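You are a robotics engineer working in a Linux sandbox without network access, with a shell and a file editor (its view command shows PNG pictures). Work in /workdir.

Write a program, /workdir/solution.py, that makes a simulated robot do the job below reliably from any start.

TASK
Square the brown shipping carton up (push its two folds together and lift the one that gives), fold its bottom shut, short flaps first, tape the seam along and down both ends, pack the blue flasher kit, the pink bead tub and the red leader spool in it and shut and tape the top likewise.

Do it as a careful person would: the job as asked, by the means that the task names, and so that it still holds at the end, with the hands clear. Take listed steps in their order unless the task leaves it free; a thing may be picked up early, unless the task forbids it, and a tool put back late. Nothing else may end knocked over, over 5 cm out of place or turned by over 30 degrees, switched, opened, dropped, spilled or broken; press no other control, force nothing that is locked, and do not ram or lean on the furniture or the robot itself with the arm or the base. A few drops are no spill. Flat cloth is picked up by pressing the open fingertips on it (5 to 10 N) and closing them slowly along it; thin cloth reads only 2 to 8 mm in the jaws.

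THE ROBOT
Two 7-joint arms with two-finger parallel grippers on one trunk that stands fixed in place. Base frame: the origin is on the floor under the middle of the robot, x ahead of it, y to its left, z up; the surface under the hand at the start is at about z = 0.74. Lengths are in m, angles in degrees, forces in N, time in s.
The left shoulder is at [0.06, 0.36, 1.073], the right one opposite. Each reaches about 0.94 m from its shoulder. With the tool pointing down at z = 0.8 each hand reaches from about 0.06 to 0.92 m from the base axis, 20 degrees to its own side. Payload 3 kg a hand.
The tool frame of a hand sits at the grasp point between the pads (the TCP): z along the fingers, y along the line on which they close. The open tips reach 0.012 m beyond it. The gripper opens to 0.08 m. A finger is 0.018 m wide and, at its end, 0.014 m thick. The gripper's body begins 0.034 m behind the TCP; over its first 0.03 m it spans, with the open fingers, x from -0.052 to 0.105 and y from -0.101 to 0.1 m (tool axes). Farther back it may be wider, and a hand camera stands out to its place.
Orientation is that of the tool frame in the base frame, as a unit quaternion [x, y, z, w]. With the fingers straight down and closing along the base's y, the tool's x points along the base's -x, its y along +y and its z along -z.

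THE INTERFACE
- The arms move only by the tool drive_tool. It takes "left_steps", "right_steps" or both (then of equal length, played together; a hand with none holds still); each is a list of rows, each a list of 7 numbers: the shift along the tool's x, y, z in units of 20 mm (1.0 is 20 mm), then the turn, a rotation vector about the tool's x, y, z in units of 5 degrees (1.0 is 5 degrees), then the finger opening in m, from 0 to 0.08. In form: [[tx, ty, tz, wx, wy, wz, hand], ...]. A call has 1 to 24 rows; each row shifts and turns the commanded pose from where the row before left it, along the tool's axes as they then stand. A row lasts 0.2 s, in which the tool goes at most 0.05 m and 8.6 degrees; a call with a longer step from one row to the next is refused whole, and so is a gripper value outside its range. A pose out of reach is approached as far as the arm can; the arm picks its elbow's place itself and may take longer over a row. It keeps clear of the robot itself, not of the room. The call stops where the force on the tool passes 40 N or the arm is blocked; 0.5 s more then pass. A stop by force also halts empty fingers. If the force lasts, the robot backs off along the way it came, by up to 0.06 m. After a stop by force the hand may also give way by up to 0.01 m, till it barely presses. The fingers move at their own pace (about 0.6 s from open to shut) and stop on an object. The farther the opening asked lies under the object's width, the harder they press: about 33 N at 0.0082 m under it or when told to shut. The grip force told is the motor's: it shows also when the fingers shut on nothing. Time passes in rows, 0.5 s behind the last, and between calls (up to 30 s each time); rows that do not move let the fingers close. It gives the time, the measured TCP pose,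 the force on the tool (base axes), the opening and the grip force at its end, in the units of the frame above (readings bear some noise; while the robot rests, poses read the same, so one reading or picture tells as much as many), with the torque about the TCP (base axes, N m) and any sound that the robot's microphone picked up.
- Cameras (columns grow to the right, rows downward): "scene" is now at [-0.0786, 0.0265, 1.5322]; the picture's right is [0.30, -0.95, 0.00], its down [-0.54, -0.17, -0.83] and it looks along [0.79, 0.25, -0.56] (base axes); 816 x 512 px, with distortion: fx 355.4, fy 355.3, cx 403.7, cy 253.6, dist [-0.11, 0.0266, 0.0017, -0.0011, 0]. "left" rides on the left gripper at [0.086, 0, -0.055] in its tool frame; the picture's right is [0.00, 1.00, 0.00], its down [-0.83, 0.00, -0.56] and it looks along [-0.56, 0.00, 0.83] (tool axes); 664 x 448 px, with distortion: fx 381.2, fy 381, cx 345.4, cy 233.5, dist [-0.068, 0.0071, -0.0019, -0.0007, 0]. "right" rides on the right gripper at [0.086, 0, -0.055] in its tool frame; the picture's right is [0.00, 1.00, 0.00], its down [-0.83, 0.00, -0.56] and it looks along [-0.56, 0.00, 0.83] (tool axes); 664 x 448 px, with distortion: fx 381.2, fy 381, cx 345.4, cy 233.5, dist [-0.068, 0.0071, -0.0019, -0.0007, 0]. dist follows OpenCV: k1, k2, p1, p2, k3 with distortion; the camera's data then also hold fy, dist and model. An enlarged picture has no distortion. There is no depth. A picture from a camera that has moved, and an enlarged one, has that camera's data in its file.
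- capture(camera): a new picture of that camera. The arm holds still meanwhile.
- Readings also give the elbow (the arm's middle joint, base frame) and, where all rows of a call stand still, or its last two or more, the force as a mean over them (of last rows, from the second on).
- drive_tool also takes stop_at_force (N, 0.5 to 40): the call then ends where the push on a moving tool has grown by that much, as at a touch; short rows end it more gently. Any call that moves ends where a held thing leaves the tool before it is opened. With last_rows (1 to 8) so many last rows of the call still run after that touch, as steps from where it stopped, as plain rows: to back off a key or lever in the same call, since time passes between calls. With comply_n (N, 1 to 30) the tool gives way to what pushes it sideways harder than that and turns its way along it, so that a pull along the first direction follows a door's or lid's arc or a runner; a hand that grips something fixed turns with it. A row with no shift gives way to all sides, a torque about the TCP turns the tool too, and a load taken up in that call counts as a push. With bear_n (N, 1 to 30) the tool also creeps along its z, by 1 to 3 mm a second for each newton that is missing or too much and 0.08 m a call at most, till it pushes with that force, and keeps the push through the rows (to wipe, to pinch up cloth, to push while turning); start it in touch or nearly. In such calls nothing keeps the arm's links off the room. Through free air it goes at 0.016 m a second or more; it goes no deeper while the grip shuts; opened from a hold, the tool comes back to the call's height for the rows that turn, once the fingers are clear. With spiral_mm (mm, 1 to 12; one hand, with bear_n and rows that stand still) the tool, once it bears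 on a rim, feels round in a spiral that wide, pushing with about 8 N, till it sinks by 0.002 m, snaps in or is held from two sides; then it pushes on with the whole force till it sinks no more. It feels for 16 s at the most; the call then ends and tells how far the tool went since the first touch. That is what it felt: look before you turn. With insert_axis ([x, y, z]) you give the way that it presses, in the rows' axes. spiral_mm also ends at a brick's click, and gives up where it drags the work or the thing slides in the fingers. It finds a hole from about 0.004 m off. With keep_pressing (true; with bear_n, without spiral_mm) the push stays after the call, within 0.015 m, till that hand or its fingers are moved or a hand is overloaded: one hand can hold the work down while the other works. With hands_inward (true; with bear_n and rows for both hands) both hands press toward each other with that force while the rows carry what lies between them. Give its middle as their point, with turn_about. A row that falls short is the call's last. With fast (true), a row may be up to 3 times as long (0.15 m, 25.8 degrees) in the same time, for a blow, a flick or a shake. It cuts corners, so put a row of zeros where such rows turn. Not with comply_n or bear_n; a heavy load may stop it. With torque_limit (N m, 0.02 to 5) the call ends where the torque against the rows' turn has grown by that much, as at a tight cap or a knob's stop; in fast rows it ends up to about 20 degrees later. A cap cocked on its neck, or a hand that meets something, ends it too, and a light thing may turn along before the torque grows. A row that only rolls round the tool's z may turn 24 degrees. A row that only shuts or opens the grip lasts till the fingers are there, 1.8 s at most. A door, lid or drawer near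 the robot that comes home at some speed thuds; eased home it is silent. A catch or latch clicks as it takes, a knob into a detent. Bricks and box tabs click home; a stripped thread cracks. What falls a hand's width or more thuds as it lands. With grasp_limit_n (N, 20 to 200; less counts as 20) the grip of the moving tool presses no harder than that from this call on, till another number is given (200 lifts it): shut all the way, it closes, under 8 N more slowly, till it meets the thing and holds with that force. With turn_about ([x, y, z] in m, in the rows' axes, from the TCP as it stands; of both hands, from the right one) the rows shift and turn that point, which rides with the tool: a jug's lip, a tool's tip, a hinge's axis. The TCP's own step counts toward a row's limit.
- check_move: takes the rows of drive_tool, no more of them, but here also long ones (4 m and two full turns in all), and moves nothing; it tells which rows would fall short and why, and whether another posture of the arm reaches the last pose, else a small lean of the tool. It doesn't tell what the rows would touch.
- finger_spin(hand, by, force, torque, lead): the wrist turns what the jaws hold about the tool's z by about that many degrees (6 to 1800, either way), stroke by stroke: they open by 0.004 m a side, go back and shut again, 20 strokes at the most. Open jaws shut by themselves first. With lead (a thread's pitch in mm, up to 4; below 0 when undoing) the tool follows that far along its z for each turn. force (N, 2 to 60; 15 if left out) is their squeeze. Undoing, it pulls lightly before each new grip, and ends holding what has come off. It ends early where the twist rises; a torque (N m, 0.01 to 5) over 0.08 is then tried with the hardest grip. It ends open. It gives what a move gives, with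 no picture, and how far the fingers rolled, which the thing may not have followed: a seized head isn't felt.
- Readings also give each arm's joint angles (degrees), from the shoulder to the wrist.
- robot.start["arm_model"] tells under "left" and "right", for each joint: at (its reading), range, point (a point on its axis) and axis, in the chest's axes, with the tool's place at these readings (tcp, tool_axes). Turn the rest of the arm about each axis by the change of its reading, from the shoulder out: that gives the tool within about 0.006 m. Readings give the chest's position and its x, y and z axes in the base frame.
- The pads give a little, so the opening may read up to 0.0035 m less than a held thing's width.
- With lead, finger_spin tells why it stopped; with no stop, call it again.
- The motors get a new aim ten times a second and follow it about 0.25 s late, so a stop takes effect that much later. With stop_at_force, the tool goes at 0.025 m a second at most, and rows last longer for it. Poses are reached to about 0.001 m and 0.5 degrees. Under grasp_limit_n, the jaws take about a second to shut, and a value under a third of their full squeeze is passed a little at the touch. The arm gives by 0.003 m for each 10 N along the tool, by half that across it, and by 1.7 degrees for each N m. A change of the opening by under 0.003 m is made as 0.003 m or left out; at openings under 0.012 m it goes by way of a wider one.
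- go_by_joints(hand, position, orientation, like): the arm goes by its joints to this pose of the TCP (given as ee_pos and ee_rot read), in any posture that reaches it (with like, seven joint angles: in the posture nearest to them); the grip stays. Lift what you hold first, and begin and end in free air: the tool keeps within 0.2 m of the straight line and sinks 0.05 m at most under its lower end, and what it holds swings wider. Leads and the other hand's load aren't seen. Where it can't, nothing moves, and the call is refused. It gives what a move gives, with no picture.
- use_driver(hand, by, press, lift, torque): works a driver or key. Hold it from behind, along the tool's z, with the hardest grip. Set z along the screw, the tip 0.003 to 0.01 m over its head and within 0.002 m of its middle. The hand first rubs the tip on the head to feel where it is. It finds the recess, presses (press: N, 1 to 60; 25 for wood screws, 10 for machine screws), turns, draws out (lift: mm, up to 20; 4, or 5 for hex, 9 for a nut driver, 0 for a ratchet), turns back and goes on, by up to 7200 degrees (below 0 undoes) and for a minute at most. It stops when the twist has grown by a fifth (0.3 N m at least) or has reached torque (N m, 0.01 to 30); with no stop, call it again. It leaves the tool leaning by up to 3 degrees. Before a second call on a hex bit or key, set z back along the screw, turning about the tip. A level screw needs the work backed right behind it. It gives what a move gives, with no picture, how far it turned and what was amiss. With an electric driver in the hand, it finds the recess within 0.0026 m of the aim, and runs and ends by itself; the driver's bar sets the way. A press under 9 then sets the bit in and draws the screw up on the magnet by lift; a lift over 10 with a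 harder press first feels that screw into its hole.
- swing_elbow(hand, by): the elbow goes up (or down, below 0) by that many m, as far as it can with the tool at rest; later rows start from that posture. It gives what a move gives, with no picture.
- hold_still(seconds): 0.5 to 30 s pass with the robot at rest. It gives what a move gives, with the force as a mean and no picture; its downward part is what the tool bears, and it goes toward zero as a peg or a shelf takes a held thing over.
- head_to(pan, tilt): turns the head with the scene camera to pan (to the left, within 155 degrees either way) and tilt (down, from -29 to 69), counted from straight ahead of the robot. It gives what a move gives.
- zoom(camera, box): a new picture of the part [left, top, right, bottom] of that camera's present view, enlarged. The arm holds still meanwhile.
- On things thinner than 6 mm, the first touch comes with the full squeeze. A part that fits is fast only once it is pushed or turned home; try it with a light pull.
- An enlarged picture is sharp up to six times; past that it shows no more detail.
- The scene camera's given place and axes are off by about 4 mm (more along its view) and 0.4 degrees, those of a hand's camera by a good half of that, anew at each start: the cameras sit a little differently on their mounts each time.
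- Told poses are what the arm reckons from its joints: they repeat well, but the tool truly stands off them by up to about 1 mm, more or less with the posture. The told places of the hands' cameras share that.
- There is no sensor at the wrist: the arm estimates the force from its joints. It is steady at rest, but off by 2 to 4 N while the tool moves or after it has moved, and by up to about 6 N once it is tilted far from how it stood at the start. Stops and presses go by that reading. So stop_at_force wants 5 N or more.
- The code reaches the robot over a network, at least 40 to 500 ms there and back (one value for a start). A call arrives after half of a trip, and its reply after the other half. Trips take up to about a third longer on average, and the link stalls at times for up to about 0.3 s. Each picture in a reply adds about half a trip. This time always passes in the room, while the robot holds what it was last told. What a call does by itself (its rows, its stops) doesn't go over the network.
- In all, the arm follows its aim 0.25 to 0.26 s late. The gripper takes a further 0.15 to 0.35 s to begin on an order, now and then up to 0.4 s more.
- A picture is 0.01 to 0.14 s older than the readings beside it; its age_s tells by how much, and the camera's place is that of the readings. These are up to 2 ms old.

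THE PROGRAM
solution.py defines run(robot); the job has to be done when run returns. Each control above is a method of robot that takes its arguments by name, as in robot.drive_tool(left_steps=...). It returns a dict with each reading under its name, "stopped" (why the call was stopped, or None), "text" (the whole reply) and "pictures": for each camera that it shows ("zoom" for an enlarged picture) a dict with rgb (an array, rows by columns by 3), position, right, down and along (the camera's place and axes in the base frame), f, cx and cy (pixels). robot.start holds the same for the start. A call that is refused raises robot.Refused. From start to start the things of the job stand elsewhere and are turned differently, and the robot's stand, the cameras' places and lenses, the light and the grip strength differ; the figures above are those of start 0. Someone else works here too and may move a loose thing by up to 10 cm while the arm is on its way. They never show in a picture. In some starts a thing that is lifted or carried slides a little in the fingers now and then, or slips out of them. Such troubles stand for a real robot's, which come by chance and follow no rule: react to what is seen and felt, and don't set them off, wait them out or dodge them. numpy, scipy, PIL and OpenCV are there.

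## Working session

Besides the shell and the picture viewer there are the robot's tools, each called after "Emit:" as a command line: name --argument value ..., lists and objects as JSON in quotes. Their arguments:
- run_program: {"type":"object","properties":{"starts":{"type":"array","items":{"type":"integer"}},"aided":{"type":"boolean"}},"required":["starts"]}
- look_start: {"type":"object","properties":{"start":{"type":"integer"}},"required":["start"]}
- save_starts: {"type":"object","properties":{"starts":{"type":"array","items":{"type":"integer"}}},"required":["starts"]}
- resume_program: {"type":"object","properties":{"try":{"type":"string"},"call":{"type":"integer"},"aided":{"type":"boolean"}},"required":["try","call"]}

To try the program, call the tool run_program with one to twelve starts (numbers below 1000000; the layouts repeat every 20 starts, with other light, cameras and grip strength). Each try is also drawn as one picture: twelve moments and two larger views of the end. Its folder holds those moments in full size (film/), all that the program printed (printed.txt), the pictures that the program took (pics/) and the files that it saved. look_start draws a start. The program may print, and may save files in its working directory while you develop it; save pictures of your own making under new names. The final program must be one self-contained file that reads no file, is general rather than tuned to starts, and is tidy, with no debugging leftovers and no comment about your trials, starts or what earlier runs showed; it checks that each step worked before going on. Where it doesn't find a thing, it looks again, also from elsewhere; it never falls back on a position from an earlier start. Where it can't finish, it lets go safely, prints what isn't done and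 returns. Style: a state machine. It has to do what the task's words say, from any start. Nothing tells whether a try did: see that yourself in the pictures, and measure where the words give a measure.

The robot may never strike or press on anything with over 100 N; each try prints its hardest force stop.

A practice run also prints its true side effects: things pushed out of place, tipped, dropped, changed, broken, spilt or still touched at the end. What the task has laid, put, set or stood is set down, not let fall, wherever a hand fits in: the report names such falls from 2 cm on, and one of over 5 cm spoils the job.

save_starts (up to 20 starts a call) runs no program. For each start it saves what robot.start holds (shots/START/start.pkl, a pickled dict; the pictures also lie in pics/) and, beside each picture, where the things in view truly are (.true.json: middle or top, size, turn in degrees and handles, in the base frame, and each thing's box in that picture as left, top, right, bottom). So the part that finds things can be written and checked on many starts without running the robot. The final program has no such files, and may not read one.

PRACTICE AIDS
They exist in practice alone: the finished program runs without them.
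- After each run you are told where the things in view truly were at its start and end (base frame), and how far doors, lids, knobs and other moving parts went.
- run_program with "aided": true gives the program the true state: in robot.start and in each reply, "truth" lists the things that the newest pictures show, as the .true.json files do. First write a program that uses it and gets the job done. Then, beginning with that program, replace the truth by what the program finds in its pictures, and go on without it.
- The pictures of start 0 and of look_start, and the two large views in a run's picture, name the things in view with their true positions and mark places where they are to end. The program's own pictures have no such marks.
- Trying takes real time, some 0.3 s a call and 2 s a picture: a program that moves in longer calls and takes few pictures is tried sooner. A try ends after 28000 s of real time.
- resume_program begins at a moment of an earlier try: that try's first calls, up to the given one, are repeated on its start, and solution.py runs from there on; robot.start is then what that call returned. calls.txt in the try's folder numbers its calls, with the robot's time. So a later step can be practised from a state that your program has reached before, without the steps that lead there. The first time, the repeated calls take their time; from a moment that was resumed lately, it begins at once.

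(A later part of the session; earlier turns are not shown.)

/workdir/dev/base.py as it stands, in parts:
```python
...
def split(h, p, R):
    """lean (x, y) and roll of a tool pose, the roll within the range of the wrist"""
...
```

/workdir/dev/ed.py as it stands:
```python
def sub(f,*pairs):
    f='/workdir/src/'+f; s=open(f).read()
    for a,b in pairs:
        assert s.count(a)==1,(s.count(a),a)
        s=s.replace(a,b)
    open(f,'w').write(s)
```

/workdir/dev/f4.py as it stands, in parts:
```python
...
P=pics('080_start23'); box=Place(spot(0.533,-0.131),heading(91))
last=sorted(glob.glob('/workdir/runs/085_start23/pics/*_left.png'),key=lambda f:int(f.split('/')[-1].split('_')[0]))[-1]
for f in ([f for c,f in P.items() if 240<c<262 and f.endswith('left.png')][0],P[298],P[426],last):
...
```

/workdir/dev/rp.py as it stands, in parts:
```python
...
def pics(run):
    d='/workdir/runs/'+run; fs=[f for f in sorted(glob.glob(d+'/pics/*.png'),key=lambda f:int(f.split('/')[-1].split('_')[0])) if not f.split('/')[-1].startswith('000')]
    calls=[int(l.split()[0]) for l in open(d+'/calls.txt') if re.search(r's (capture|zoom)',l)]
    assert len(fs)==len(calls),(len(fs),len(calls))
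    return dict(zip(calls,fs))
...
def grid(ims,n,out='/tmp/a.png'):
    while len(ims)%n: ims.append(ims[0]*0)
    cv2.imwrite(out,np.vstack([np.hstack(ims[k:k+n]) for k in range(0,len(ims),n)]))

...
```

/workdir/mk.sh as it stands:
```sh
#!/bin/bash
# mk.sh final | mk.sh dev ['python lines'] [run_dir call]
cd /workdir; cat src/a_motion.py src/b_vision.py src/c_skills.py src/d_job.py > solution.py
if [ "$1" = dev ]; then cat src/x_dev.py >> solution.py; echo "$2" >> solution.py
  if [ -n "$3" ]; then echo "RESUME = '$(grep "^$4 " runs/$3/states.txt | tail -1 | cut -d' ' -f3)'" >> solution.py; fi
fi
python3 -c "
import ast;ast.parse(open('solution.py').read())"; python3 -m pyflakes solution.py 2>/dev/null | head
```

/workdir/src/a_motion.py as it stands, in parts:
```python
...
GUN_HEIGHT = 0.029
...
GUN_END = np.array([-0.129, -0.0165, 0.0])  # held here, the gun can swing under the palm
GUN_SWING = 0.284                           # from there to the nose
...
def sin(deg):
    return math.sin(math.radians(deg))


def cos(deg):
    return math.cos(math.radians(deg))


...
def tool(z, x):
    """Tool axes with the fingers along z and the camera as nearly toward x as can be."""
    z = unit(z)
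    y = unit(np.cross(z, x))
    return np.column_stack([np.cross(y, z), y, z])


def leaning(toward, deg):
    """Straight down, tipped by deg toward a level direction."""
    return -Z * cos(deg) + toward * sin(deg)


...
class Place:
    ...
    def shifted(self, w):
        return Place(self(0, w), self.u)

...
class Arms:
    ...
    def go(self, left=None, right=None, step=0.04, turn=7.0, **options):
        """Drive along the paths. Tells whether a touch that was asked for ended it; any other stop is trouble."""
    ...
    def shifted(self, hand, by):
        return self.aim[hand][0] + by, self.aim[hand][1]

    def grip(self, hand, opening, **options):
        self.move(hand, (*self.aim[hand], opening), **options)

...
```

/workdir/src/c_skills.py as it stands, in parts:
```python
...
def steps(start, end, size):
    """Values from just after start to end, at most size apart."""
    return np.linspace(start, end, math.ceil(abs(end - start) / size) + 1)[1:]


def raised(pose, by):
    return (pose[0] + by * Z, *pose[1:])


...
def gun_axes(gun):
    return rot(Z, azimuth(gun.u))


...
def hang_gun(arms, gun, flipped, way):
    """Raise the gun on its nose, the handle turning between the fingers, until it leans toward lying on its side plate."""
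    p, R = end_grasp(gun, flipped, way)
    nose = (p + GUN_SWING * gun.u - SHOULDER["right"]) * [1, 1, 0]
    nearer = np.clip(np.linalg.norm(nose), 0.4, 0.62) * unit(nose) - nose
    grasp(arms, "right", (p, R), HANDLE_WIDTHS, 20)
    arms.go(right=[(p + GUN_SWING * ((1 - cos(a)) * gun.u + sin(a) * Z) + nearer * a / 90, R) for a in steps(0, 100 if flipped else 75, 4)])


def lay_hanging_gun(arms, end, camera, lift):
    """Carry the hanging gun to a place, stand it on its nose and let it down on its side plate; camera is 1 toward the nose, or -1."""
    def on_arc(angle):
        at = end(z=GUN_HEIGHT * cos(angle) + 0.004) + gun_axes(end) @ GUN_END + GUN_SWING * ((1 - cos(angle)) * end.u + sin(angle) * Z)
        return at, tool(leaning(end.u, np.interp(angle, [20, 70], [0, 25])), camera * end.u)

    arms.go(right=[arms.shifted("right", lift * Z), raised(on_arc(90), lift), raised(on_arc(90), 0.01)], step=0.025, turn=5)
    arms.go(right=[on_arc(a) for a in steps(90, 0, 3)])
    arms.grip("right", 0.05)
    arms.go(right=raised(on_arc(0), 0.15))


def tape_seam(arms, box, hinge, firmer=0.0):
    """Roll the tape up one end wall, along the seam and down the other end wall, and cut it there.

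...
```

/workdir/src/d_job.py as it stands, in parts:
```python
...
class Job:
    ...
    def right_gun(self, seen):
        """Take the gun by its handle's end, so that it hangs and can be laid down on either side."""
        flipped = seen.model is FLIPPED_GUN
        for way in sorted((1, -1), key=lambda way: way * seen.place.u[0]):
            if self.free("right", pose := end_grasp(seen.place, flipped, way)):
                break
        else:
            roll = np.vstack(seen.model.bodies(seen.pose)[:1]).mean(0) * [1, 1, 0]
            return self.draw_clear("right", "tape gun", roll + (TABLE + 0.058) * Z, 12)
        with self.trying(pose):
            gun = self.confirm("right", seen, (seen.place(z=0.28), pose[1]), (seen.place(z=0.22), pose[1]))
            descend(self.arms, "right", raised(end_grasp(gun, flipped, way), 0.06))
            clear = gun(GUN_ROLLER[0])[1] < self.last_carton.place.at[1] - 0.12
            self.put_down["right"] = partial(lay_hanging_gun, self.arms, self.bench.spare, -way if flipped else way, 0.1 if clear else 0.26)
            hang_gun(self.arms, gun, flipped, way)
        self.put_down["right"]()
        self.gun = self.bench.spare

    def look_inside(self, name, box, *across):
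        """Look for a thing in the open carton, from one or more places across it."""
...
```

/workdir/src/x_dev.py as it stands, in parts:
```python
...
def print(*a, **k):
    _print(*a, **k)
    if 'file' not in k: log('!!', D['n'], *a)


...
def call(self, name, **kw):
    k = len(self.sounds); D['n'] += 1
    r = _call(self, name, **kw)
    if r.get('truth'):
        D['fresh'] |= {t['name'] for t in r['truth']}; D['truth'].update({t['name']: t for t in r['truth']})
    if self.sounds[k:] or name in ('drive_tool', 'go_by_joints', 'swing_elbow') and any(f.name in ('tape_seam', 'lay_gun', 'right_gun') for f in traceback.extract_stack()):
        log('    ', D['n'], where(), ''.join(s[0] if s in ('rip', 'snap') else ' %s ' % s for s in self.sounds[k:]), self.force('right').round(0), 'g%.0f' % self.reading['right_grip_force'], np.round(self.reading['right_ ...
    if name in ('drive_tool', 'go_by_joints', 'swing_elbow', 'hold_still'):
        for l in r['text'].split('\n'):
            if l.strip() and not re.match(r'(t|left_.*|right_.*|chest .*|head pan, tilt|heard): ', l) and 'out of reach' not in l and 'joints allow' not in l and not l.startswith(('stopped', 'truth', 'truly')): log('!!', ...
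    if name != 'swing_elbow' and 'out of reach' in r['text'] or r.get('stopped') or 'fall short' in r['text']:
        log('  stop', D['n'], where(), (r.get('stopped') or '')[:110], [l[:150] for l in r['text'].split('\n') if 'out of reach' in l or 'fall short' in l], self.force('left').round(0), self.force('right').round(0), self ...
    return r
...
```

```bash
cd /workdir; cut -c1-260 runs/086_start28/log.txt | head -110; cat > dev/rs.py <<'E'
"""rs.py run cams cols [first last]: pictures of a resumed run."""
import sys; from rp import *
run,cams,n=sys.argv[1],sys.argv[2],int(sys.argv[3]); a,b=(int(v) for v in sys.argv[4:6]) if len(sys.argv)>4 else (0,999)
fs=[f for f in sorted(glob.glob('/workdir/runs/'+run+'/pics/*.png'),key=lambda f:int(f.split('/')[-1].split('_')[0])) if f[:-4].split('_')[-1] in cams][a:b]
ims=[]; w=1320//n
for k,f in enumerate(fs):
    im=cv2.resize(cv2.imread(f),(w,int(w*0.65)),interpolation=cv2.INTER_AREA); cv2.putText(im,'%d:%s'%(k+a,f.split('/')[-1].split('_')[0]),(4,16),0,0.55,(0,255,255),2); ims.append(im)
grid(ims,n); print(len(fs))
E
cd dev; python3 rs.py 086_start28 zoom 4 0 20
```

```text
  bench [ 0.245 -0.68   0.208]
  true kit[0.568, 0.291, 0.755] y-91 t0 C[0.377, -0.146, 0.866] y-137 t90 bbf=50 fbf=50 lbf=87 lw=90 rbf=87 tub[0.459, 0.244, 0.757] y-108 t0 spool[0.376, 0.239, 0.756] y-86 t0
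-- tape bottom call 3 t 297
  seen 6 bottom [ 433 -202   43   90   50   51   91   90] 0.90 1s
  close 8 flat [ 679 -305   31] 0.42 kit[0.568, 0.291, 0.755] y-91 t0 C[0.377, -0.146, 0.866] y-137 t90 bbf=50 fbf=50 lbf=87 lw=90 rbf=87 tub[0.459, 0.244, 0.757] y-108 t0 spool[0.376, 0.239, 0.756] y-86 t0 gun[0.74, -0.272, 0.767] y-160 t176
  seen 8 flipped [ 747 -274  199] 0.73 1s
  stop 9 tape:1439/move_gun:1317/right_gun:1327/free:1262/reaches:220/filmed:1678  ['right hand would fall short: row 4, 5, 6 (row 4: the arm is stretched; short by 0.075 m and 4.0 degrees; no clear posture reaches the last pose from h'] [ 0.  1. -1.] [ 1. -2.
     11 tape:1439/move_gun:1317/right_gun:1333/confirm:1288/filmed:1678  [-2. -2.  0.] g0 [ -12   15   19  112   -3   42 -163]
  film 12 tape:1439/move_gun:1317/right_gun:1333/confirm:1288/filmed:1681 kit[0.568, 0.291, 0.755] y-91 t0 C[0.377, -0.146, 0.866] y-137 t90 bbf=50 fbf=50 lbf=87 lw=90 rbf=87 tub[0.459, 0.244, 0.757] y-108 t0 spool[0.376, 0.239, 0.756] y-86 t0 gun[0.742, -0.27
     13 tape:1439/move_gun:1317/right_gun:1333/confirm:1288/filmed:1678  [-1. -1.  2.] g0 [ -14   22   22  102   -8   43 -188]
  film 14 tape:1439/move_gun:1317/right_gun:1333/confirm:1288/filmed:1681 kit[0.568, 0.291, 0.755] y-91 t0 C[0.377, -0.146, 0.866] y-137 t90 bbf=50 fbf=50 lbf=87 lw=90 rbf=87 tub[0.459, 0.244, 0.757] y-108 t0 spool[0.376, 0.239, 0.756] y-86 t0 gun[0.742, -0.27
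     15 tape:1439/move_gun:1317/right_gun:1333/confirm:1289/descend:744/filmed:1678  [ 1. -2.  2.] g0 [ -13   27   21  105  -10   36 -186]
  film 16 tape:1439/move_gun:1317/right_gun:1333/confirm:1289/descend:744/filmed:1681 kit[0.568, 0.291, 0.755] y-91 t0 C[0.377, -0.146, 0.866] y-137 t90 bbf=50 fbf=50 lbf=87 lw=90 rbf=87 tub[0.459, 0.244, 0.757] y-108 t0 spool[0.376, 0.239, 0.756] y-86 t0 gun[
  close 17 flipped [ 745 -277  199] 0.77 kit[0.568, 0.291, 0.755] y-91 t0 C[0.377, -0.146, 0.866] y-137 t90 bbf=50 fbf=50 lbf=87 lw=90 rbf=87 tub[0.459, 0.244, 0.757] y-108 t0 spool[0.376, 0.239, 0.756] y-86 t0 gun[0.743, -0.277, 0.767] y-161 t175
     18 tape:1439/move_gun:1317/right_gun:1334/descend:744/filmed:1678  [-1. -2.  1.] g0 [  -3   64   16   61  -16   42 -186]
  film 19 tape:1439/move_gun:1317/right_gun:1334/descend:744/filmed:1681 kit[0.568, 0.291, 0.755] y-91 t0 C[0.377, -0.146, 0.866] y-137 t90 bbf=50 fbf=50 lbf=87 lw=90 rbf=87 tub[0.459, 0.244, 0.757] y-108 t0 spool[0.376, 0.239, 0.756] y-86 t0 gun[0.745, -0.278
     20 tape:1439/move_gun:1317/right_gun:1337/hang_gun:1048/grasp:750/filmed:1678  [-1. -1.  0.] g0 [  -3   66   16   60  -16   42 -186]
  film 21 tape:1439/move_gun:1317/right_gun:1337/hang_gun:1048/grasp:750/filmed:1681 kit[0.568, 0.291, 0.755] y-91 t0 C[0.377, -0.146, 0.866] y-137 t90 bbf=50 fbf=50 lbf=87 lw=90 tub[0.459, 0.244, 0.757] y-108 t0 spool[0.376, 0.239, 0.756] y-86 t0 gun[0.745, -
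     22 tape:1439/move_gun:1317/right_gun:1337/hang_gun:1048/grasp:751/descend:744/filmed:1678  [ 1. -1.  2.] g0 [  -2   72   16   56  -16   40 -186]
  film 23 tape:1439/move_gun:1317/right_gun:1337/hang_gun:1048/grasp:751/descend:744/filmed:1681 kit[0.568, 0.291, 0.755] y-91 t0 C[0.377, -0.146, 0.866] y-137 t90 bbf=50 fbf=50 lbf=87 lw=90 tub[0.459, 0.244, 0.757] y-108 t0 spool[0.376, 0.239, 0.756] y-86 t0 
     24 tape:1439/move_gun:1317/right_gun:1337/hang_gun:1048/grasp:752/grip:256/filmed:1678  [ 1. -1.  1.] g18 [  -2   72   16   56  -16   40 -186]
  film 25 tape:1439/move_gun:1317/right_gun:1337/hang_gun:1048/grasp:752/grip:256/filmed:1681 kit[0.568, 0.291, 0.755] y-91 t0 C[0.377, -0.146, 0.866] y-137 t90 bbf=50 fbf=50 lbf=87 lw=90 tub[0.459, 0.244, 0.757] y-108 t0 spool[0.376, 0.239, 0.756] y-86 t0 gun
     27 tape:1439/move_gun:1317/right_gun:1337/hang_gun:1049/filmed:1678  [-0. -1. -3.] g18 [ -21  -10   21  138   14   38 -209]
  film 28 tape:1439/move_gun:1317/right_gun:1337/hang_gun:1049/filmed:1681 kit[0.568, 0.291, 0.755] y-91 t0 C[0.377, -0.146, 0.866] y-137 t90 bbf=50 fbf=50 lbf=87 lw=90 rbf=87 tub[0.459, 0.244, 0.757] y-108 t0 spool[0.376, 0.239, 0.756] y-86 t0 gun[0.536, -0.3
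     29 tape:1439/move_gun:1317/right_gun:1337/hang_gun:1049/filmed:1678  [ 2. -0. -3.] g18 [ -12  -13   12  142   13   37 -209]
  film 30 tape:1439/move_gun:1317/right_gun:1337/hang_gun:1049/filmed:1681 kit[0.568, 0.291, 0.755] y-91 t0 C[0.377, -0.146, 0.866] y-137 t90 bbf=50 fbf=50 lbf=87 lw=90 rbf=87 tub[0.459, 0.244, 0.757] y-108 t0 spool[0.376, 0.239, 0.756] y-86 t0 gun[0.518, -0.3
     31 tape:1439/move_gun:1317/right_gun:1338/lay_hanging_gun:1058/filmed:1678  [-1. -2. -3.] g18 [ -26   -4    0  137    6   22 -191]
  film 32 tape:1439/move_gun:1317/right_gun:1338/lay_hanging_gun:1058/filmed:1681 kit[0.568, 0.291, 0.755] y-91 t0 C[0.377, -0.146, 0.866] y-137 t90 bbf=50 fbf=50 lbf=87 lw=90 rbf=87 tub[0.459, 0.244, 0.757] y-108 t0 spool[0.376, 0.239, 0.756] y-86 t0 gun[0.55
     33 tape:1439/move_gun:1317/right_gun:1338/lay_hanging_gun:1059/filmed:1678  [ 0. -1.  4.] g8 [ -36  -28    7  173    2   29 -191]
!! 33 tape:1439/move_gun:1317/right_gun:1338/lay_hanging_gun:1059/filmed:1678 SAID stops so far: 1, the hardest at 50 N
  stop 33 tape:1439/move_gun:1317/right_gun:1338/lay_hanging_gun:1059/filmed:1678 stopped in row 22 (right hand): the force on the tool passed its limit at 50 N (the readings are from after th [] [ 3.  0. -2.] [ 0. -1.  4.] [0.452 0.181 1.15 ] [ 0.338 -0.523  
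  film 34 tape:1439/move_gun:1317/right_gun:1338/lay_hanging_gun:1059/filmed:1681 kit[0.568, 0.291, 0.755] y-91 t0 C[0.377, -0.146, 0.866] y-137 t90 bbf=50 fbf=50 lbf=87 rbf=87 tub[0.459, 0.244, 0.757] y-108 t0 spool[0.376, 0.239, 0.756] y-86 t0 gun[0.313, -0.
!! 34 tape: stopped in row 22 (right hand): the force on the tool passed its limit at 50 N (the readings are from after the stop); the commanded pose is now the measured one
!! 35 let_go:1232/grip:256/filmed:1678 SAID stops so far: 1, the hardest at 50 N
!! 36 let_go:1233/wait:195/filmed:1678 SAID stops so far: 1, the hardest at 50 N
!! 37 let_go:1235/withdraw:1252/filmed:1678 SAID stops so far: 1, the hardest at 50 N
!! 38 let_go:1238/stand_back:691/go_by_joints:285/filmed:1678 SAID stops so far: 1, the hardest at 50 N
!! 39 let_go:1239/lay_hanging_gun:1058/filmed:1678 SAID stops so far: 1, the hardest at 50 N
!! 40 let_go:1239/lay_hanging_gun:1059/filmed:1678 SAID stops so far: 2, the hardest at 50 N
  stop 40 let_go:1239/lay_hanging_gun:1059/filmed:1678 stopped in row 3 (right hand): the force on the tool passed its limit at 40 N (the readings are from after the [] [ 0. -0. -1.] [ 0. -0.  1.] [0.451 0.18  1.15 ] [ 0.543 -0.605  1.044]
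!! 41 let_go:1242/filmed:1678 SAID stops so far: 2, the hardest at 50 N
  stop 41 let_go:1242/filmed:1678 stopped in row 3 (right hand): the force on the tool changed by as much as was asked; the commanded pose now l [] [ 1. -0. -0.] [-1. -1. -1.] [0.451 0.18  1.15 ] [ 0.542 -0.605  1.044]
!! 42 let_go:1243/withdraw:1251/grip:256/filmed:1678 SAID stops so far: 2, the hardest at 50 N
!! 43 let_go:1243/withdraw:1252/filmed:1678 SAID stops so far: 2, the hardest at 50 N
!! 44 let_go:1243/withdraw:1253/rise:267/filmed:1678 SAID stops so far: 2, the hardest at 50 N
  true kit[0.568, 0.291, 0.755] y-91 t0 C[0.377, -0.146, 0.866] y-137 t90 bbf=50 fbf=50 lbf=87 lw=90 rbf=87 tub[0.459, 0.244, 0.757] y-108 t0 spool[0.376, 0.239, 0.756] y-86 t0 gun[0.384, -0.537, 0.769] y-43 t0
-- tape bottom call 44 t 358
!! 45 tape:1434/carton:1256/find:707/look:698/stand_back:691/go_by_joints:285/filmed:1678 SAID stops so far: 2, the hardest at 50 N
  seen 48 bottom [ 433 -202   43   90   50   50   91   90] 0.98 1s
!! 49 tape:1437/find_gun:1297/filmed:1678 SAID stops so far: 2, the hardest at 50 N
  close 50 flat [  87 -274 -161] 0.00 kit[0.568, 0.291, 0.755] y-91 t0 C[0.377, -0.146, 0.866] y-137 t90 bbf=50 fbf=50 lbf=87 lw=90 rbf=87 tub[0.459, 0.244, 0.757] y-108 t0 spool[0.376, 0.239, 0.756] y-86 t0 gun[0.384, -0.537, 0.769] y-43 t0
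  seen 50 None 1s
!! 51 tape:1437/find_gun:1300/find:707/look:696/rise:267/filmed:1678 SAID stops so far: 2, the hardest at 50 N
!! 52 tape:1437/find_gun:1300/find:707/look:698/stand_back:691/go_by_joints:285/filmed:1678 SAID stops so far: 2, the hardest at 50 N
  seen 55 flat [ 391 -536  317] 0.70 5s
!! 56 tape:1441/pick_gun:1309/confirm:1288/filmed:1678 SAID stops so far: 2, the hardest at 50 N
!! 57 tape:1441/pick_gun:1309/confirm:1289/descend:744/filmed:1678 SAID stops so far: 2, the hardest at 50 N
  close 58 flat [ 387 -540  317] 0.84 kit[0.568, 0.291, 0.755] y-91 t0 C[0.377, -0.146, 0.866] y-137 t90 bbf=50 fbf=50 lbf=87 lw=90 rbf=87 tub[0.459, 0.244, 0.757] y-108 t0 spool[0.376, 0.239, 0.756] y-86 t0 gun[0.384, -0.537, 0.769] y-43 t0
!! 59 tape:1441/pick_gun:1312/take_gun:1025/grasp:750/filmed:1678 SAID stops so far: 2, the hardest at 50 N
!! 60 tape:1441/pick_gun:1312/take_gun:1025/grasp:751/descend:744/filmed:1678 SAID stops so far: 2, the hardest at 50 N
!! 61 tape:1441/pick_gun:1312/take_gun:1025/grasp:752/grip:256/filmed:1678 SAID stops so far: 2, the hardest at 50 N
!! 62 tape:1441/pick_gun:1312/take_gun:1025/grasp:753/wait:195/filmed:1678 SAID stops so far: 2, the hardest at 50 N
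!! 63 tape:1441/pick_gun:1312/take_gun:1026/filmed:1678 SAID stops so far: 2, the hardest at 50 N
     64 tape:1443/tape_seam:1089/go_by_joints:285/filmed:1678  [ 1. -0. -3.] g35 [-38  55  63  63  21 115  76]
!! 64 tape:1443/tape_seam:1089/go_by_joints:285/filmed:1678 SAID stops so far: 2, the hardest at 50 N
     65 tape:1443/tape_seam:1090/filmed:1678  [ 0. -0. -4.] g36 [-38  55  63  63  21 115  76]
!! 65 tape:1443/tape_seam:1090/filmed:1678 SAID stops so far: 2, the hardest at 50 N
     66 tape:1443/tape_seam:1091/filmed:1678  [ 0. -2. -3.] g36 [-38  55  63  63  21 115  76]
!! 66 tape:1443/tape_seam:1091/filmed:1678 SAID stops so far: 2, the hardest at 50 N
     67 tape:1443/tape_seam:1092/filmed:1678  [ 0. -2. -3.] g36 [-38  55  63  63  21 115  76]
!! 67 tape:1443/tape_seam:1092/filmed:1678 SAID stops so far: 2, the hardest at 50 N
     68 tape:1443/tape_seam:1093/filmed:1678  [ 0. -2. -3.] g36 [-38  55  63  63  21 115  76]
!! 68 tape:1443/tape_seam:1093/filmed:1678 SAID stops so far: 2, the hardest at 50 N
     69 tape:1443/tape_seam:1094/filmed:1678  [-0. -2. -3.] g36 [-35  50  62  96  24  86  69]
!! 69 tape:1443/tape_seam:1094/filmed:1678 SAID stops so far: 2, the hardest at 50 N
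     70 tape:1443/tape_seam:1095/filmed:1678 rrr [ 3.  2. -2.] g37 [-41  44  66  98  28  90  73]
!! 70 tape:1443/tape_seam:1095/filmed:1678 SAID stops so far: 2, the hardest at 50 N
     71 tape:1443/tape_seam:1095/filmed:1678  [ 0. -0. -4.] g36 [-41  43  66  97  28  91  75]
!! 71 tape:1443/tape_seam:1095/filmed:1678 SAID stops so far: 2, the hardest at 50 N
     72 tape:1443/tape_seam:1097/filmed:1678  [-0. -0. -5.] g36 [-45  40  69 101  30  91  71]
!! 72 tape:1443/tape_seam:1097/filmed:1678 SAID stops so far: 2, the hardest at 50 N
     73 tape:1443/tape_seam:1098/press:738/filmed:1678  [-0. -0. -4.] g36 [-45  40  69 101  30  91  71]
!! 73 tape:1443/tape_seam:1098/press:738/filmed:1678 SAID stops so far: 2, the hardest at 50 N
     74 tape:1443/tape_seam:1098/press:738/filmed:1678  [ 0. -1. -3.] g36 [-45  40  69 101  30  91  71]
!! 74 tape:1443/tape_seam:1098/press:738/filmed:1678 SAID stops so far: 2, the hardest at 50 N
     75 tape:1443/tape_seam:1098/press:738/filmed:1678  [ 0. -0. -3.] g36 [-45  41  68 101  30  91  71]
!! 75 tape:1443/tape_seam:1098/press:738/filmed:1678 SAID stops so far: 2, the hardest at 50 N
     76 tape:1443/tape_seam:1098/press:738/filmed:1678  [-0.  0.  5.] g36 [-45  41  68 101  30  91  71]
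!! 76 tape:1443/tape_seam:1098/press:738/filmed:1678 SAID stops so far: 2, the hardest at 50 N
     77 tape:1443/tape_seam:1098/press:738/filmed:1678  [ 0. -1.  7.] g36 [-45  41  68 101  30  91  71]
!! 77 tape:1443/tape_seam:1098/press:738/filmed:1678 SAID stops so far: 2, the hardest at 50 N
     78 tape:1443/tape_seam:1100/filmed:1678 r [1. 0. 4.] g36 [-54  37  73 108  31  90  64]
!! 78 tape:1443/tape_seam:1100/filmed:1678 SAID stops so far: 2, the hardest at 50 N
     79 tape:1443/tape_seam:1102/filmed:1678  [ 0. -0.  5.] g36 [-54  37  73 108  31  90  64]
!! 79 tape:1443/tape_seam:1102/filmed:1678 SAID stops so far: 2, the hardest at 50 N
     80 tape:1443/tape_seam:1103/filmed:1678  [ 1. -1.  5.] g36 [-54  37  73 108  31  90  64]
!! 80 tape:1443/tape_seam:1103/filmed:1678 SAID stops so far: 2, the hardest at 50 N
     81 tape:1443/tape_seam:1104/raise_elbow:273/filmed:1678  [ 0. -1.  3.] g36 [-35  21  48 107  45 100  54]
!! 81 tape:1443/tape_seam:1104/raise_elbow:273/filmed:1678 SAID stops so far: 2, the hardest at 50 N
     82 tape:1443/tape_seam:1104/raise_elbow:273/filmed:1678  [0. 0. 3.] g36 [-22  18  33 106  48 103  51]
!! 82 tape:1443/tape_seam:1104/raise_elbow:273/filmed:1678 SAID stops so far: 2, the hardest at 50 N
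     83 tape:1443/tape_seam:1104/raise_elbow:273/filmed:1678  [ 0. -1.  3.] g36 [-22  18  33 106  48 103  51]
!! 83 tape:1443/tape_seam:1104/raise_elbow:273/filmed:1678 SAID stops so far: 2, the hardest at 50 N
     84 tape:1443/tape_seam:1105/filmed:1678 rrr [ 1. -0. 22.] g36 [-32  -7  24 132  49 113  17]
!! 84 tape:1443/tape_seam:1105/filmed:1678 SAID stops so far: 2, the hardest at 50 N
     85 tape:1443/tape_seam:1105/filmed:1678 rrr [ 3. -1.  1.] g36 [-38 -16   9 150  35 118 -29]
!! 85 tape:1443/tape_seam:1105/filmed:1678 SAID stops so far: 2, the hardest at 50 N
     86 tape:1443/tape_seam:1105/filmed:1678 r [ 2. -0.  2.] g36 [-41 -13   3 153  29 118 -44]
!! 86 tape:1443/tape_seam:1105/filmed:1678 SAID stops so far: 2, the hardest at 50 N
     87 tape:1443/tape_seam:1108/filmed:1678 r [-4. -7. -3.] g35 [-41 -10   2 154  26 114 -47]
16
```

View /tmp/a.png

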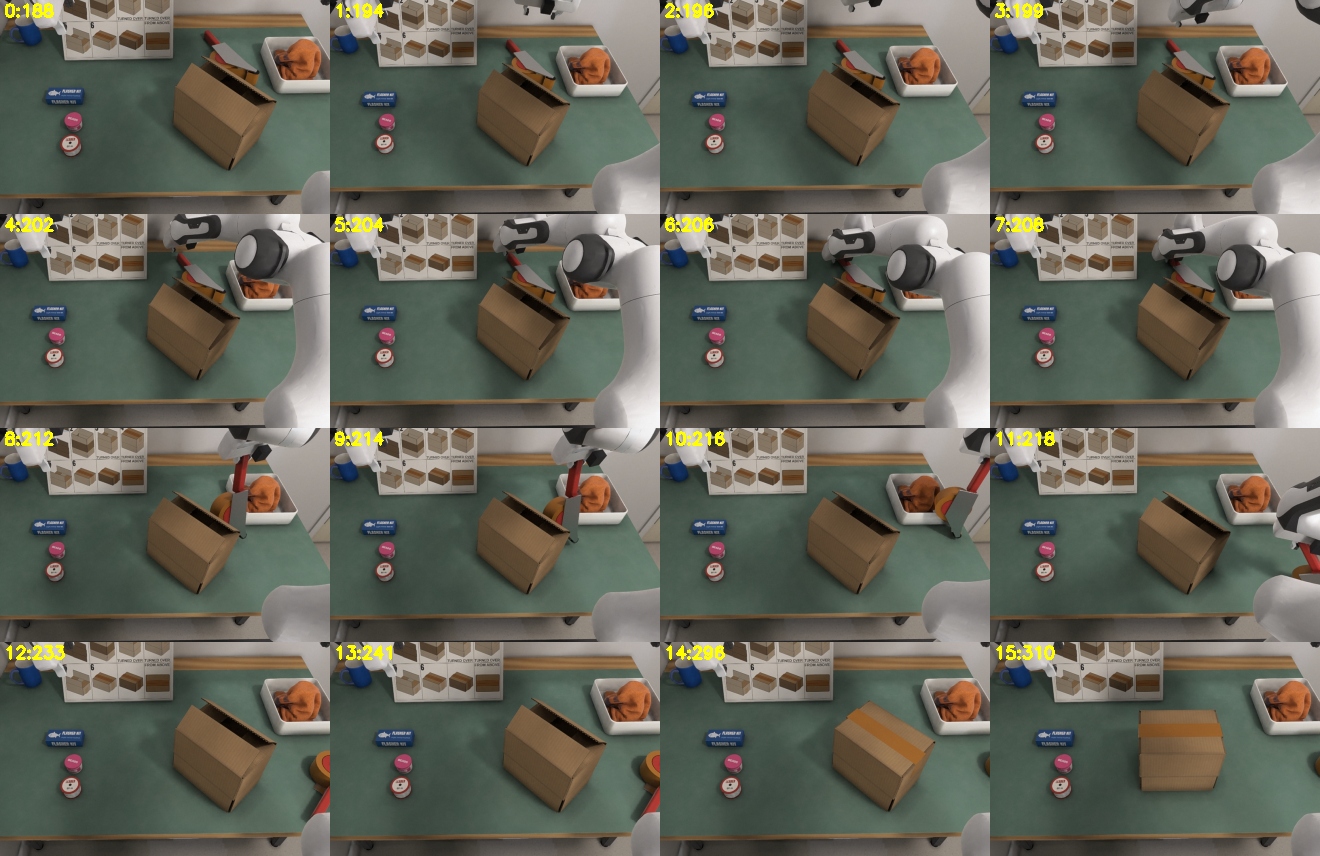

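```bash
cd /workdir; grep -E "film (2[5-9]|3[0-9])" runs/086_start28/log.txt | sed 's/.*film \([0-9]*\).*gun\[/\1 gun[/' ; grep "stop 33" runs/086_start28/log.txt | cut -c200-400; cd dev; python3 - <<'E'
import cv2,glob,numpy as np
fs=[glob.glob('/workdir/runs/086_start28/pics/%d_*.png'%k)[0] for k in (212,214,216,218)]
ims=[cv2.imread(f) for f in fs]; h,w=ims[0].shape[:2]; print(h,w)
cv2.imwrite('/tmp/a.png',np.vstack([np.hstack([cv2.resize(i[:,w//3:],(660,620*2//2)) for i in ims[k:k+2]]) for k in (0,2)]))
E
sed -i "s/not l.startswith(('stopped', 'truth', 'truly'))/not l.startswith(('stopped', 'truth', 'truly', 'stops so far'))/" ../src/x_dev.py
```

```text
25 gun[0.745, -0.278, 0.767] y-161 t176
28 gun[0.536, -0.348, 0.913] y-161 t107
30 gun[0.518, -0.354, 0.909] y-163 t106
32 gun[0.558, -0.589, 0.903] y161 t96
34 gun[0.313, -0.583, 0.827] y-115 t90
.  0. -2.] [ 0. -1.  4.] [0.452 0.181 1.15 ] [ 0.338 -0.523  0.928]
510 816
```

View /tmp/a.png

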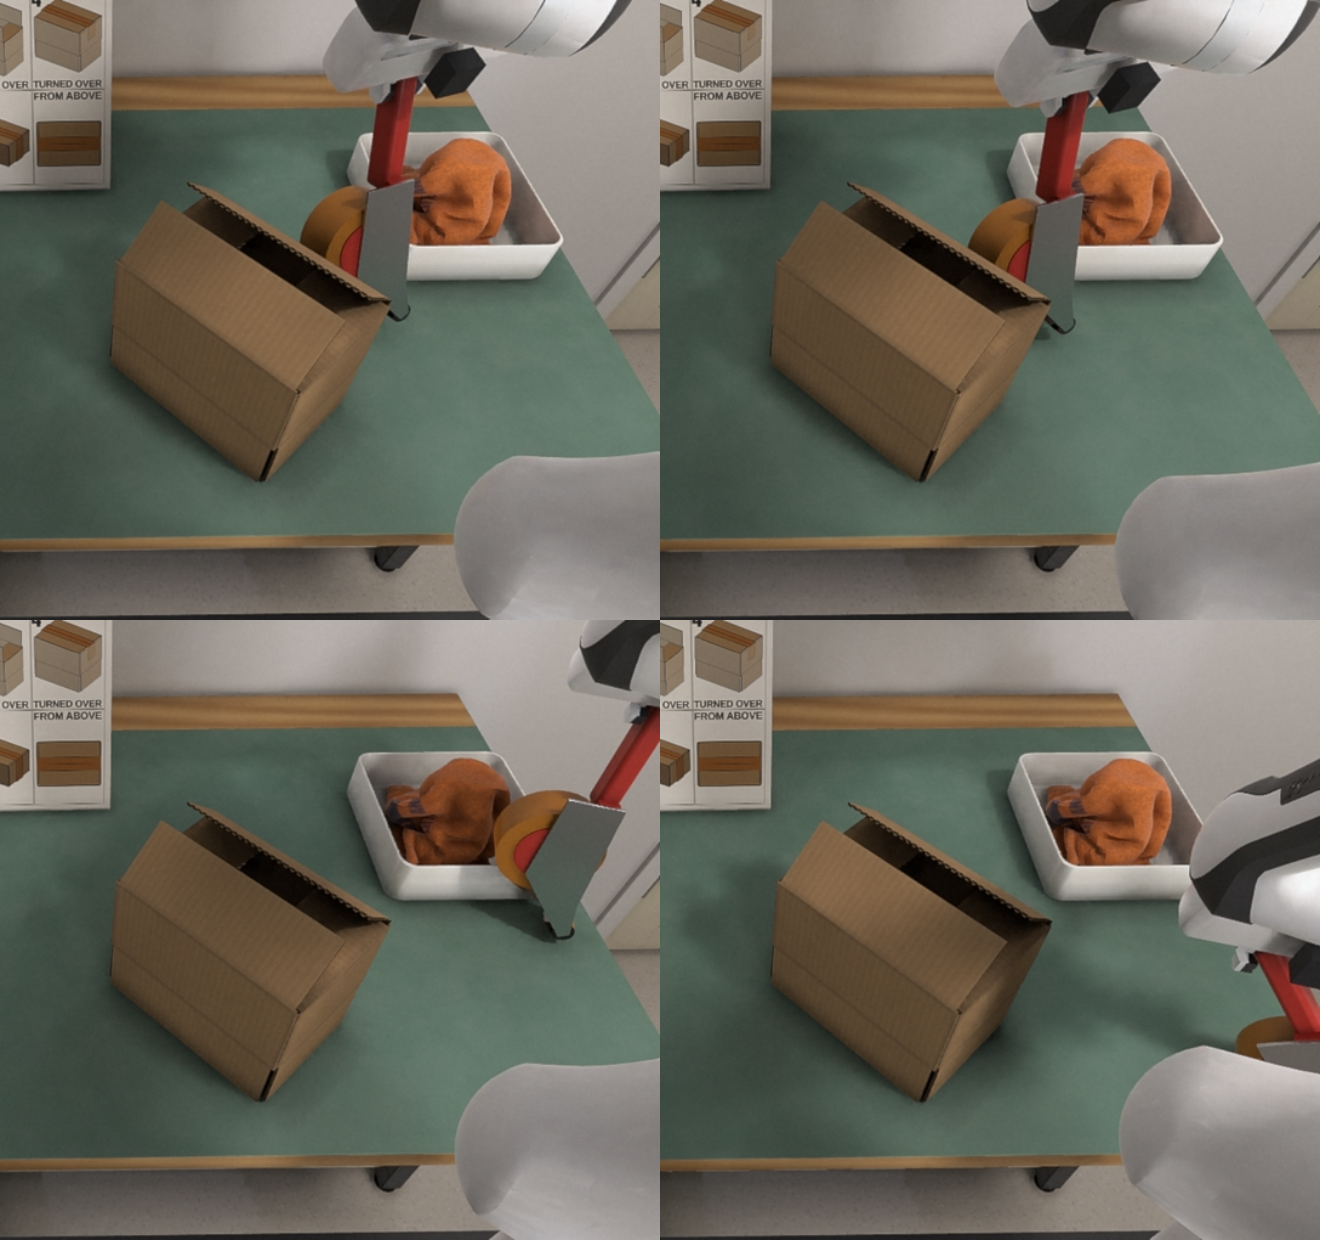

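```bash
cd /workdir/dev; python3 - <<'E'
from ed import sub
sub('c_skills.py',('''    """Carry the hanging gun to a place, stand it on its nose and let it down on its side plate; camera is 1 toward the nose, or -1."""
    def on_arc(angle):
        at = end(z=GUN_HEIGHT * cos(angle) + 0.004) + gun_axes(end) @ GUN_END + GUN_SWING * ((1 - cos(angle)) * end.u + sin(angle) * Z)
        return at, tool(leaning(end.u, np.interp(angle, [20, 70], [0, 25])), camera * end.u)

    arms.go(right=[arms.shifted("right", lift * Z), raised(on_arc(90), lift), raised(on_arc(90), 0.01)], step=0.025, turn=5)
    arms.go(right=[on_arc(a) for a in steps(90, 0, 3)])
    arms.grip("right", 0.05)
    arms.go(right=raised(on_arc(0), 0.15))
''','''    """Carry the hanging gun to a place, stand it on its nose and let it down on its side plate; camera is 1 toward the nose, or -1.

    Friction takes the gun along a little as the hand tips, so that it leans the right way when it meets the table.
    """
    def on_arc(angle, lean, z=0.0):
        at = end(z=GUN_HEIGHT * cos(angle) + z) + gun_axes(end) @ GUN_END + GUN_SWING * ((1 - cos(angle)) * end.u + sin(angle) * Z)
        return at, tool(leaning(end.u, lean), camera * end.u)

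    arms.go(right=[arms.shifted("right", lift * Z), on_arc(80, -12, lift), on_arc(75, 28, 0.03)], step=0.025, turn=5)
    arms.go(right=[on_arc(a, np.interp(a, [20, 60], [0, 28]), 0.003) for a in steps(78, 0, 3)])
    arms.grip("right", 0.05)
    arms.go(right=on_arc(0, 0, 0.15))
'''),("for a in steps(0, 100 if flipped else 75, 4)]","for a in steps(0, 80, 4)]"),
("until it leans toward lying on its side plate.","until it hangs."))
E
cd ..; ./mk.sh dev 'film("right_gun", radius=0.6); Job.pick_gun=lambda *a: (_ for _ in ()).throw(Stuck("test")); Job.return_gun=lambda s: None' 080_start28 148
```

```text
(no output)
```

Emit:
resume_program --try "080_start28" --call 148 --aided true

```text
start 28: the program ran to its end; ended at 400 s after 64 calls; force stops 0; side effects: none; picture: runs/087_start28/film.png
truly, at the start (base frame, m): brown shipping carton middle [0.42, 0.05, 0.742], turned -95.0 degrees; blue flasher kit middle [0.568, 0.291, 0.755], turned -91.0 degrees; brown shipping carton inside top [0.376, 0.054, 0.818], turned -95.0 degrees; pink bead tub middle [0.459, 0.244, 0.757], turned -108.0 degrees; red leader spool middle [0.376, 0.239, 0.756], turned -86.0 degrees; brown shipping carton front top flap middle [0.509, 0.042, 0.742], turned to 0.0 degrees (shut 90.0, open 0.0); brown shipping carton left top flap middle [0.508, 0.077, 0.748], turned to 0.0 degrees (shut 90.0, open 0.0); brown shipping carton back top flap middle [0.494, -0.108, 0.751], turned to 0.0 degrees (shut 90.0, open 0.0); brown shipping carton left wall middle [0.424, 0.085, 0.748], turned to 2.0 degrees (shut 90.0, open 0.0); brown shipping carton back wall middle [0.406, -0.099, 0.751], turned to 178.0 degrees (shut 90.0, open 0.0); carton leaflet middle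 [0.809, 0.098, 0.873], turned -100.0 degrees; brown shipping carton left bottom flap middle [0.339, 0.093, 0.748], turned to 0.0 degrees (shut 90.0, open 0.0); brown shipping carton front bottom flap middle [0.332, 0.059, 0.742], turned to 0.0 degrees (shut 90.0, open 0.0); brown shipping carton back bottom flap middle [0.318, -0.091, 0.751], turned to 0.0 degrees (shut 90.0, open 0.0); red tape gun middle [0.491, -0.337, 0.769], turned 5.0 degrees; mug middle [0.87, 0.5, 0.787], turned 130.0 degrees
truly, at the end (base frame, m): brown shipping carton middle [0.377, -0.146, 0.866], turned -137.0 degrees; blue flasher kit middle [0.568, 0.291, 0.755], turned -91.0 degrees; pink bead tub middle [0.459, 0.244, 0.757], turned -108.0 degrees; red leader spool middle [0.376, 0.239, 0.756], turned -86.0 degrees; brown shipping carton back bottom flap middle [0.462, -0.237, 0.942], turned to 49.7 degrees (shut 90.0, open 0.0); brown shipping carton front bottom flap middle [0.397, -0.167, 0.942], turned to 49.5 degrees (shut 90.0, open 0.0); brown shipping carton right bottom flap middle [0.376, -0.253, 0.915], turned to 87.0 degrees (shut 90.0, open 0.0); brown shipping carton left bottom flap middle [0.483, -0.152, 0.915], turned to 87.0 degrees (shut 90.0, open 0.0); brown shipping carton back wall middle [0.482, -0.259, 0.866], turned to 90.2 degrees (shut 90.0, open 0.0); brown shipping carton right wall middle [0.348, -0.279, 0.866], turned to 89.8 degrees (shut 90.0, open 0.0); brown shipping carton left wall middle [0.511, -0.126, 0.866], turned to 89.8 degrees (shut 90.0, open 0.0); brown shipping carton back top flap middle [0.481, -0.258, 0.778], turned to 0.8 degrees (shut 90.0, open 0.0); brown shipping carton right top flap middle [0.348, -0.278, 0.782], turned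 to 0.0 degrees (shut 90.0, open 0.0); brown shipping carton front top flap middle [0.378, -0.147, 0.778], turned to 1.4 degrees (shut 90.0, open 0.0); brown shipping carton left top flap middle [0.511, -0.126, 0.782], turned to 0.1 degrees (shut 90.0, open 0.0)
truly, parts that move: brown shipping carton front top flap turns from 90 (shut) to 0 (open) degrees: 0 at the start, 0 to 1.4 on the way, 1.4 at the end; brown shipping carton left top flap turns from 90 (shut) to 0 (open) degrees: 0 at the start, 0 to 0.1 on the way, 0.1 at the end; brown shipping carton back top flap turns from 90 (shut) to 0 (open) degrees: 0 at the start, 0 to 0.8 on the way, 0.8 at the end; brown shipping carton left wall turns from 90 (shut) to 0 (open) degrees: 2 at the start, 2 to 89.8 on the way, 89.8 at the end; brown shipping carton back wall turns from 90 (shut) to 0 (open) degrees: 178 at the start, 90.2 to 178 on the way, 90.2 at the end; brown shipping carton left bottom flap turns from 90 (shut) to 0 (open) degrees: 0 at the start, 0 to 87 on the way, 87 at the end; brown shipping carton front bottom flap turns from 90 (shut) to 0 (open) degrees: 0 at the start, 0 to 49.5 on the way, 49.5 at the end; brown shipping carton back bottom flap turns from 90 (shut) to 0 (open) degrees: 0 at the start, 0 to 49.7 on the way, 49.7 at the end
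tape: the right hand does not reach
Giving up: test
Not done: tape the bottom; pack the blue flasher kit; pack the pink bead tub; pack the red leader spool; fold the top shut; tape the top; put the tape gun back
```

```bash
cd /workdir; sed -E 's/kit\[.*spool\[[^]]*\] y-?[0-9]+ t[0-9]+//; s/tape:[0-9]+\/move_gun:[0-9]+\///; s/\/filmed:[0-9]+//' runs/087_start28/log.txt | tail -n +24 | cut -c1-330; cd dev; python3 rs.py 087_start28 zoom 4 8 20
```

```text
  film 28 right_gun:1340/hang_gun:1049  gun[0.606, -0.327, 0.911] y-161 t108
     29 right_gun:1341/lay_hanging_gun:1061  [ 1. -2. -3.] g19 [ -38  -17   11  143   10   35 -194]
  film 30 right_gun:1341/lay_hanging_gun:1061  gun[0.533, -0.579, 0.931] y-21 t79
     31 right_gun:1341/lay_hanging_gun:1061  [-4. -1.  8.] g18 [ -35  -19    8  152   16   20 -199]
  film 32 right_gun:1341/lay_hanging_gun:1061  gun[0.537, -0.581, 0.925] y-21 t74
     33 right_gun:1341/lay_hanging_gun:1062  [-2.  0.  0.] g18 [  30   -7  -74  174  -40   11 -164]
  stop 33 right_gun:1341/lay_hanging_gun:1062  ["right hand out of reach, approached as far as the arm can: row 24 (row 24: the arm would meet the robot's body; short by 0.014 m and 0.0 degrees)"] [-0. -1.  0.] [-2.  0.  0.] [0.45  0.179 1.15 ] [ 0.301 -0.51   0.817]
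  film 34 right_gun:1341/lay_hanging_gun:1062  gun[0.43, -0.54, 0.79] y-20 t9
!! 34 tape: the right hand does not reach
  stop 41 let_go:1242/lay_hanging_gun:1062  ["right hand out of reach, approached as far as the arm can: row 24 (row 24: the arm would meet the robot's body; short by 0.013 m and 0.0 degrees)"] [-1. -1. -1.] [ 0. -1. -1.] [0.45 0.18 1.15] [ 0.3   -0.512  0.815]
  stop 42 let_go:1245  ["right hand out of reach, approached as far as the arm can: row 1 (row 1: the arm would meet the robot's body; short by 0.004 m and 0.0 degrees)"] [-1. -1. -1.] [-0.  0. -0.] [0.45 0.18 1.15] [ 0.3   -0.512  0.814]
  stop 43 let_go:1245  ['right hand out of reach, approached as far as the arm can: row 1 (row 1: joint 4 at its end (1 is at the shoulder); short by 0.01 m and 0.0 degrees)'] [-1. -1. -1.] [-0.  0. -1.] [0.45 0.18 1.15] [ 0.3   -0.512  0.814]
  true  gun[0.433, -0.552, 0.769] y-18 t0
-- tape bottom call 46 t 371
  seen 50 bottom [ 433 -202   43   90   50   50   90   89] 0.97 1s
  close 52 flat [  87 -275 -161] 0.00  gun[0.433, -0.552, 0.769] y-18 t0
  seen 52 None 1s
  seen 57 None 4s
  seen 62 flat [ 441 -551  342] 0.68 5s
!! 62 Giving up: test
!! 64 Not done: tape the bottom; pack the blue flasher kit; pack the pink bead tub; pack the red leader spool; fold the top shut; tape the top; put the tape gun back
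  true  gun[0.433, -0.552, 0.769] y-18 t0
7
```

View /tmp/a.png

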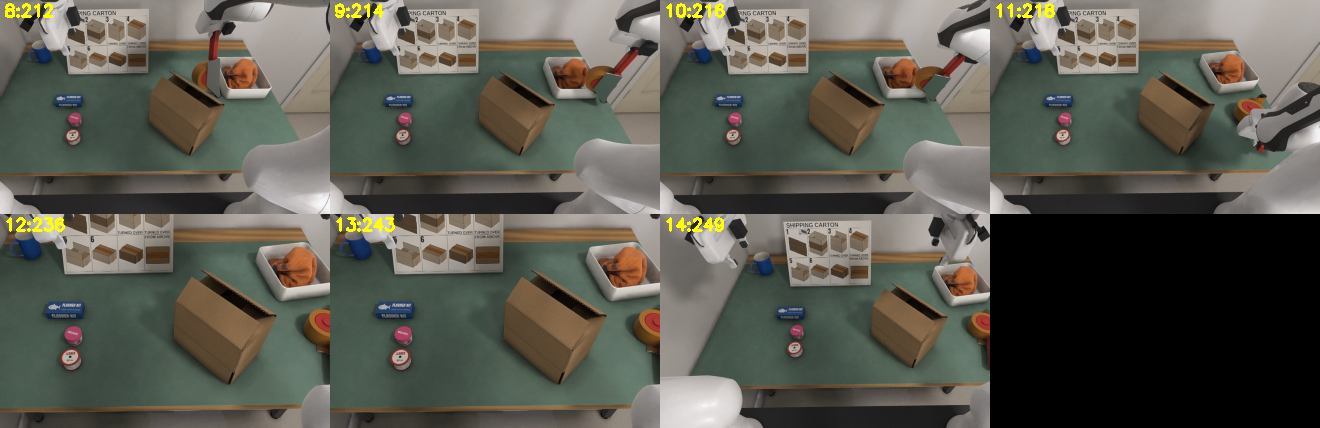

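```bash
cd /workdir/dev; python3 - <<'E'
from ed import sub
sub('c_skills.py',("np.interp(a, [20, 60], [0, 28]), 0.003)","np.interp(a, [25, 70], [-10, 28]), 0.003)"),("on_arc(0, 0, 0.15))","on_arc(0, -10, 0.1))"))
sub('d_job.py',('''        self.put_down["right"]()
        self.gun = self.bench.spare
''','''        self.gun = self.bench.spare
        self.put_down["right"]()
'''))
E
cd ..; ./mk.sh dev 'STOP_AT=("lay_down","bottom")' 080_start28 148
```

```text
(no output)
```

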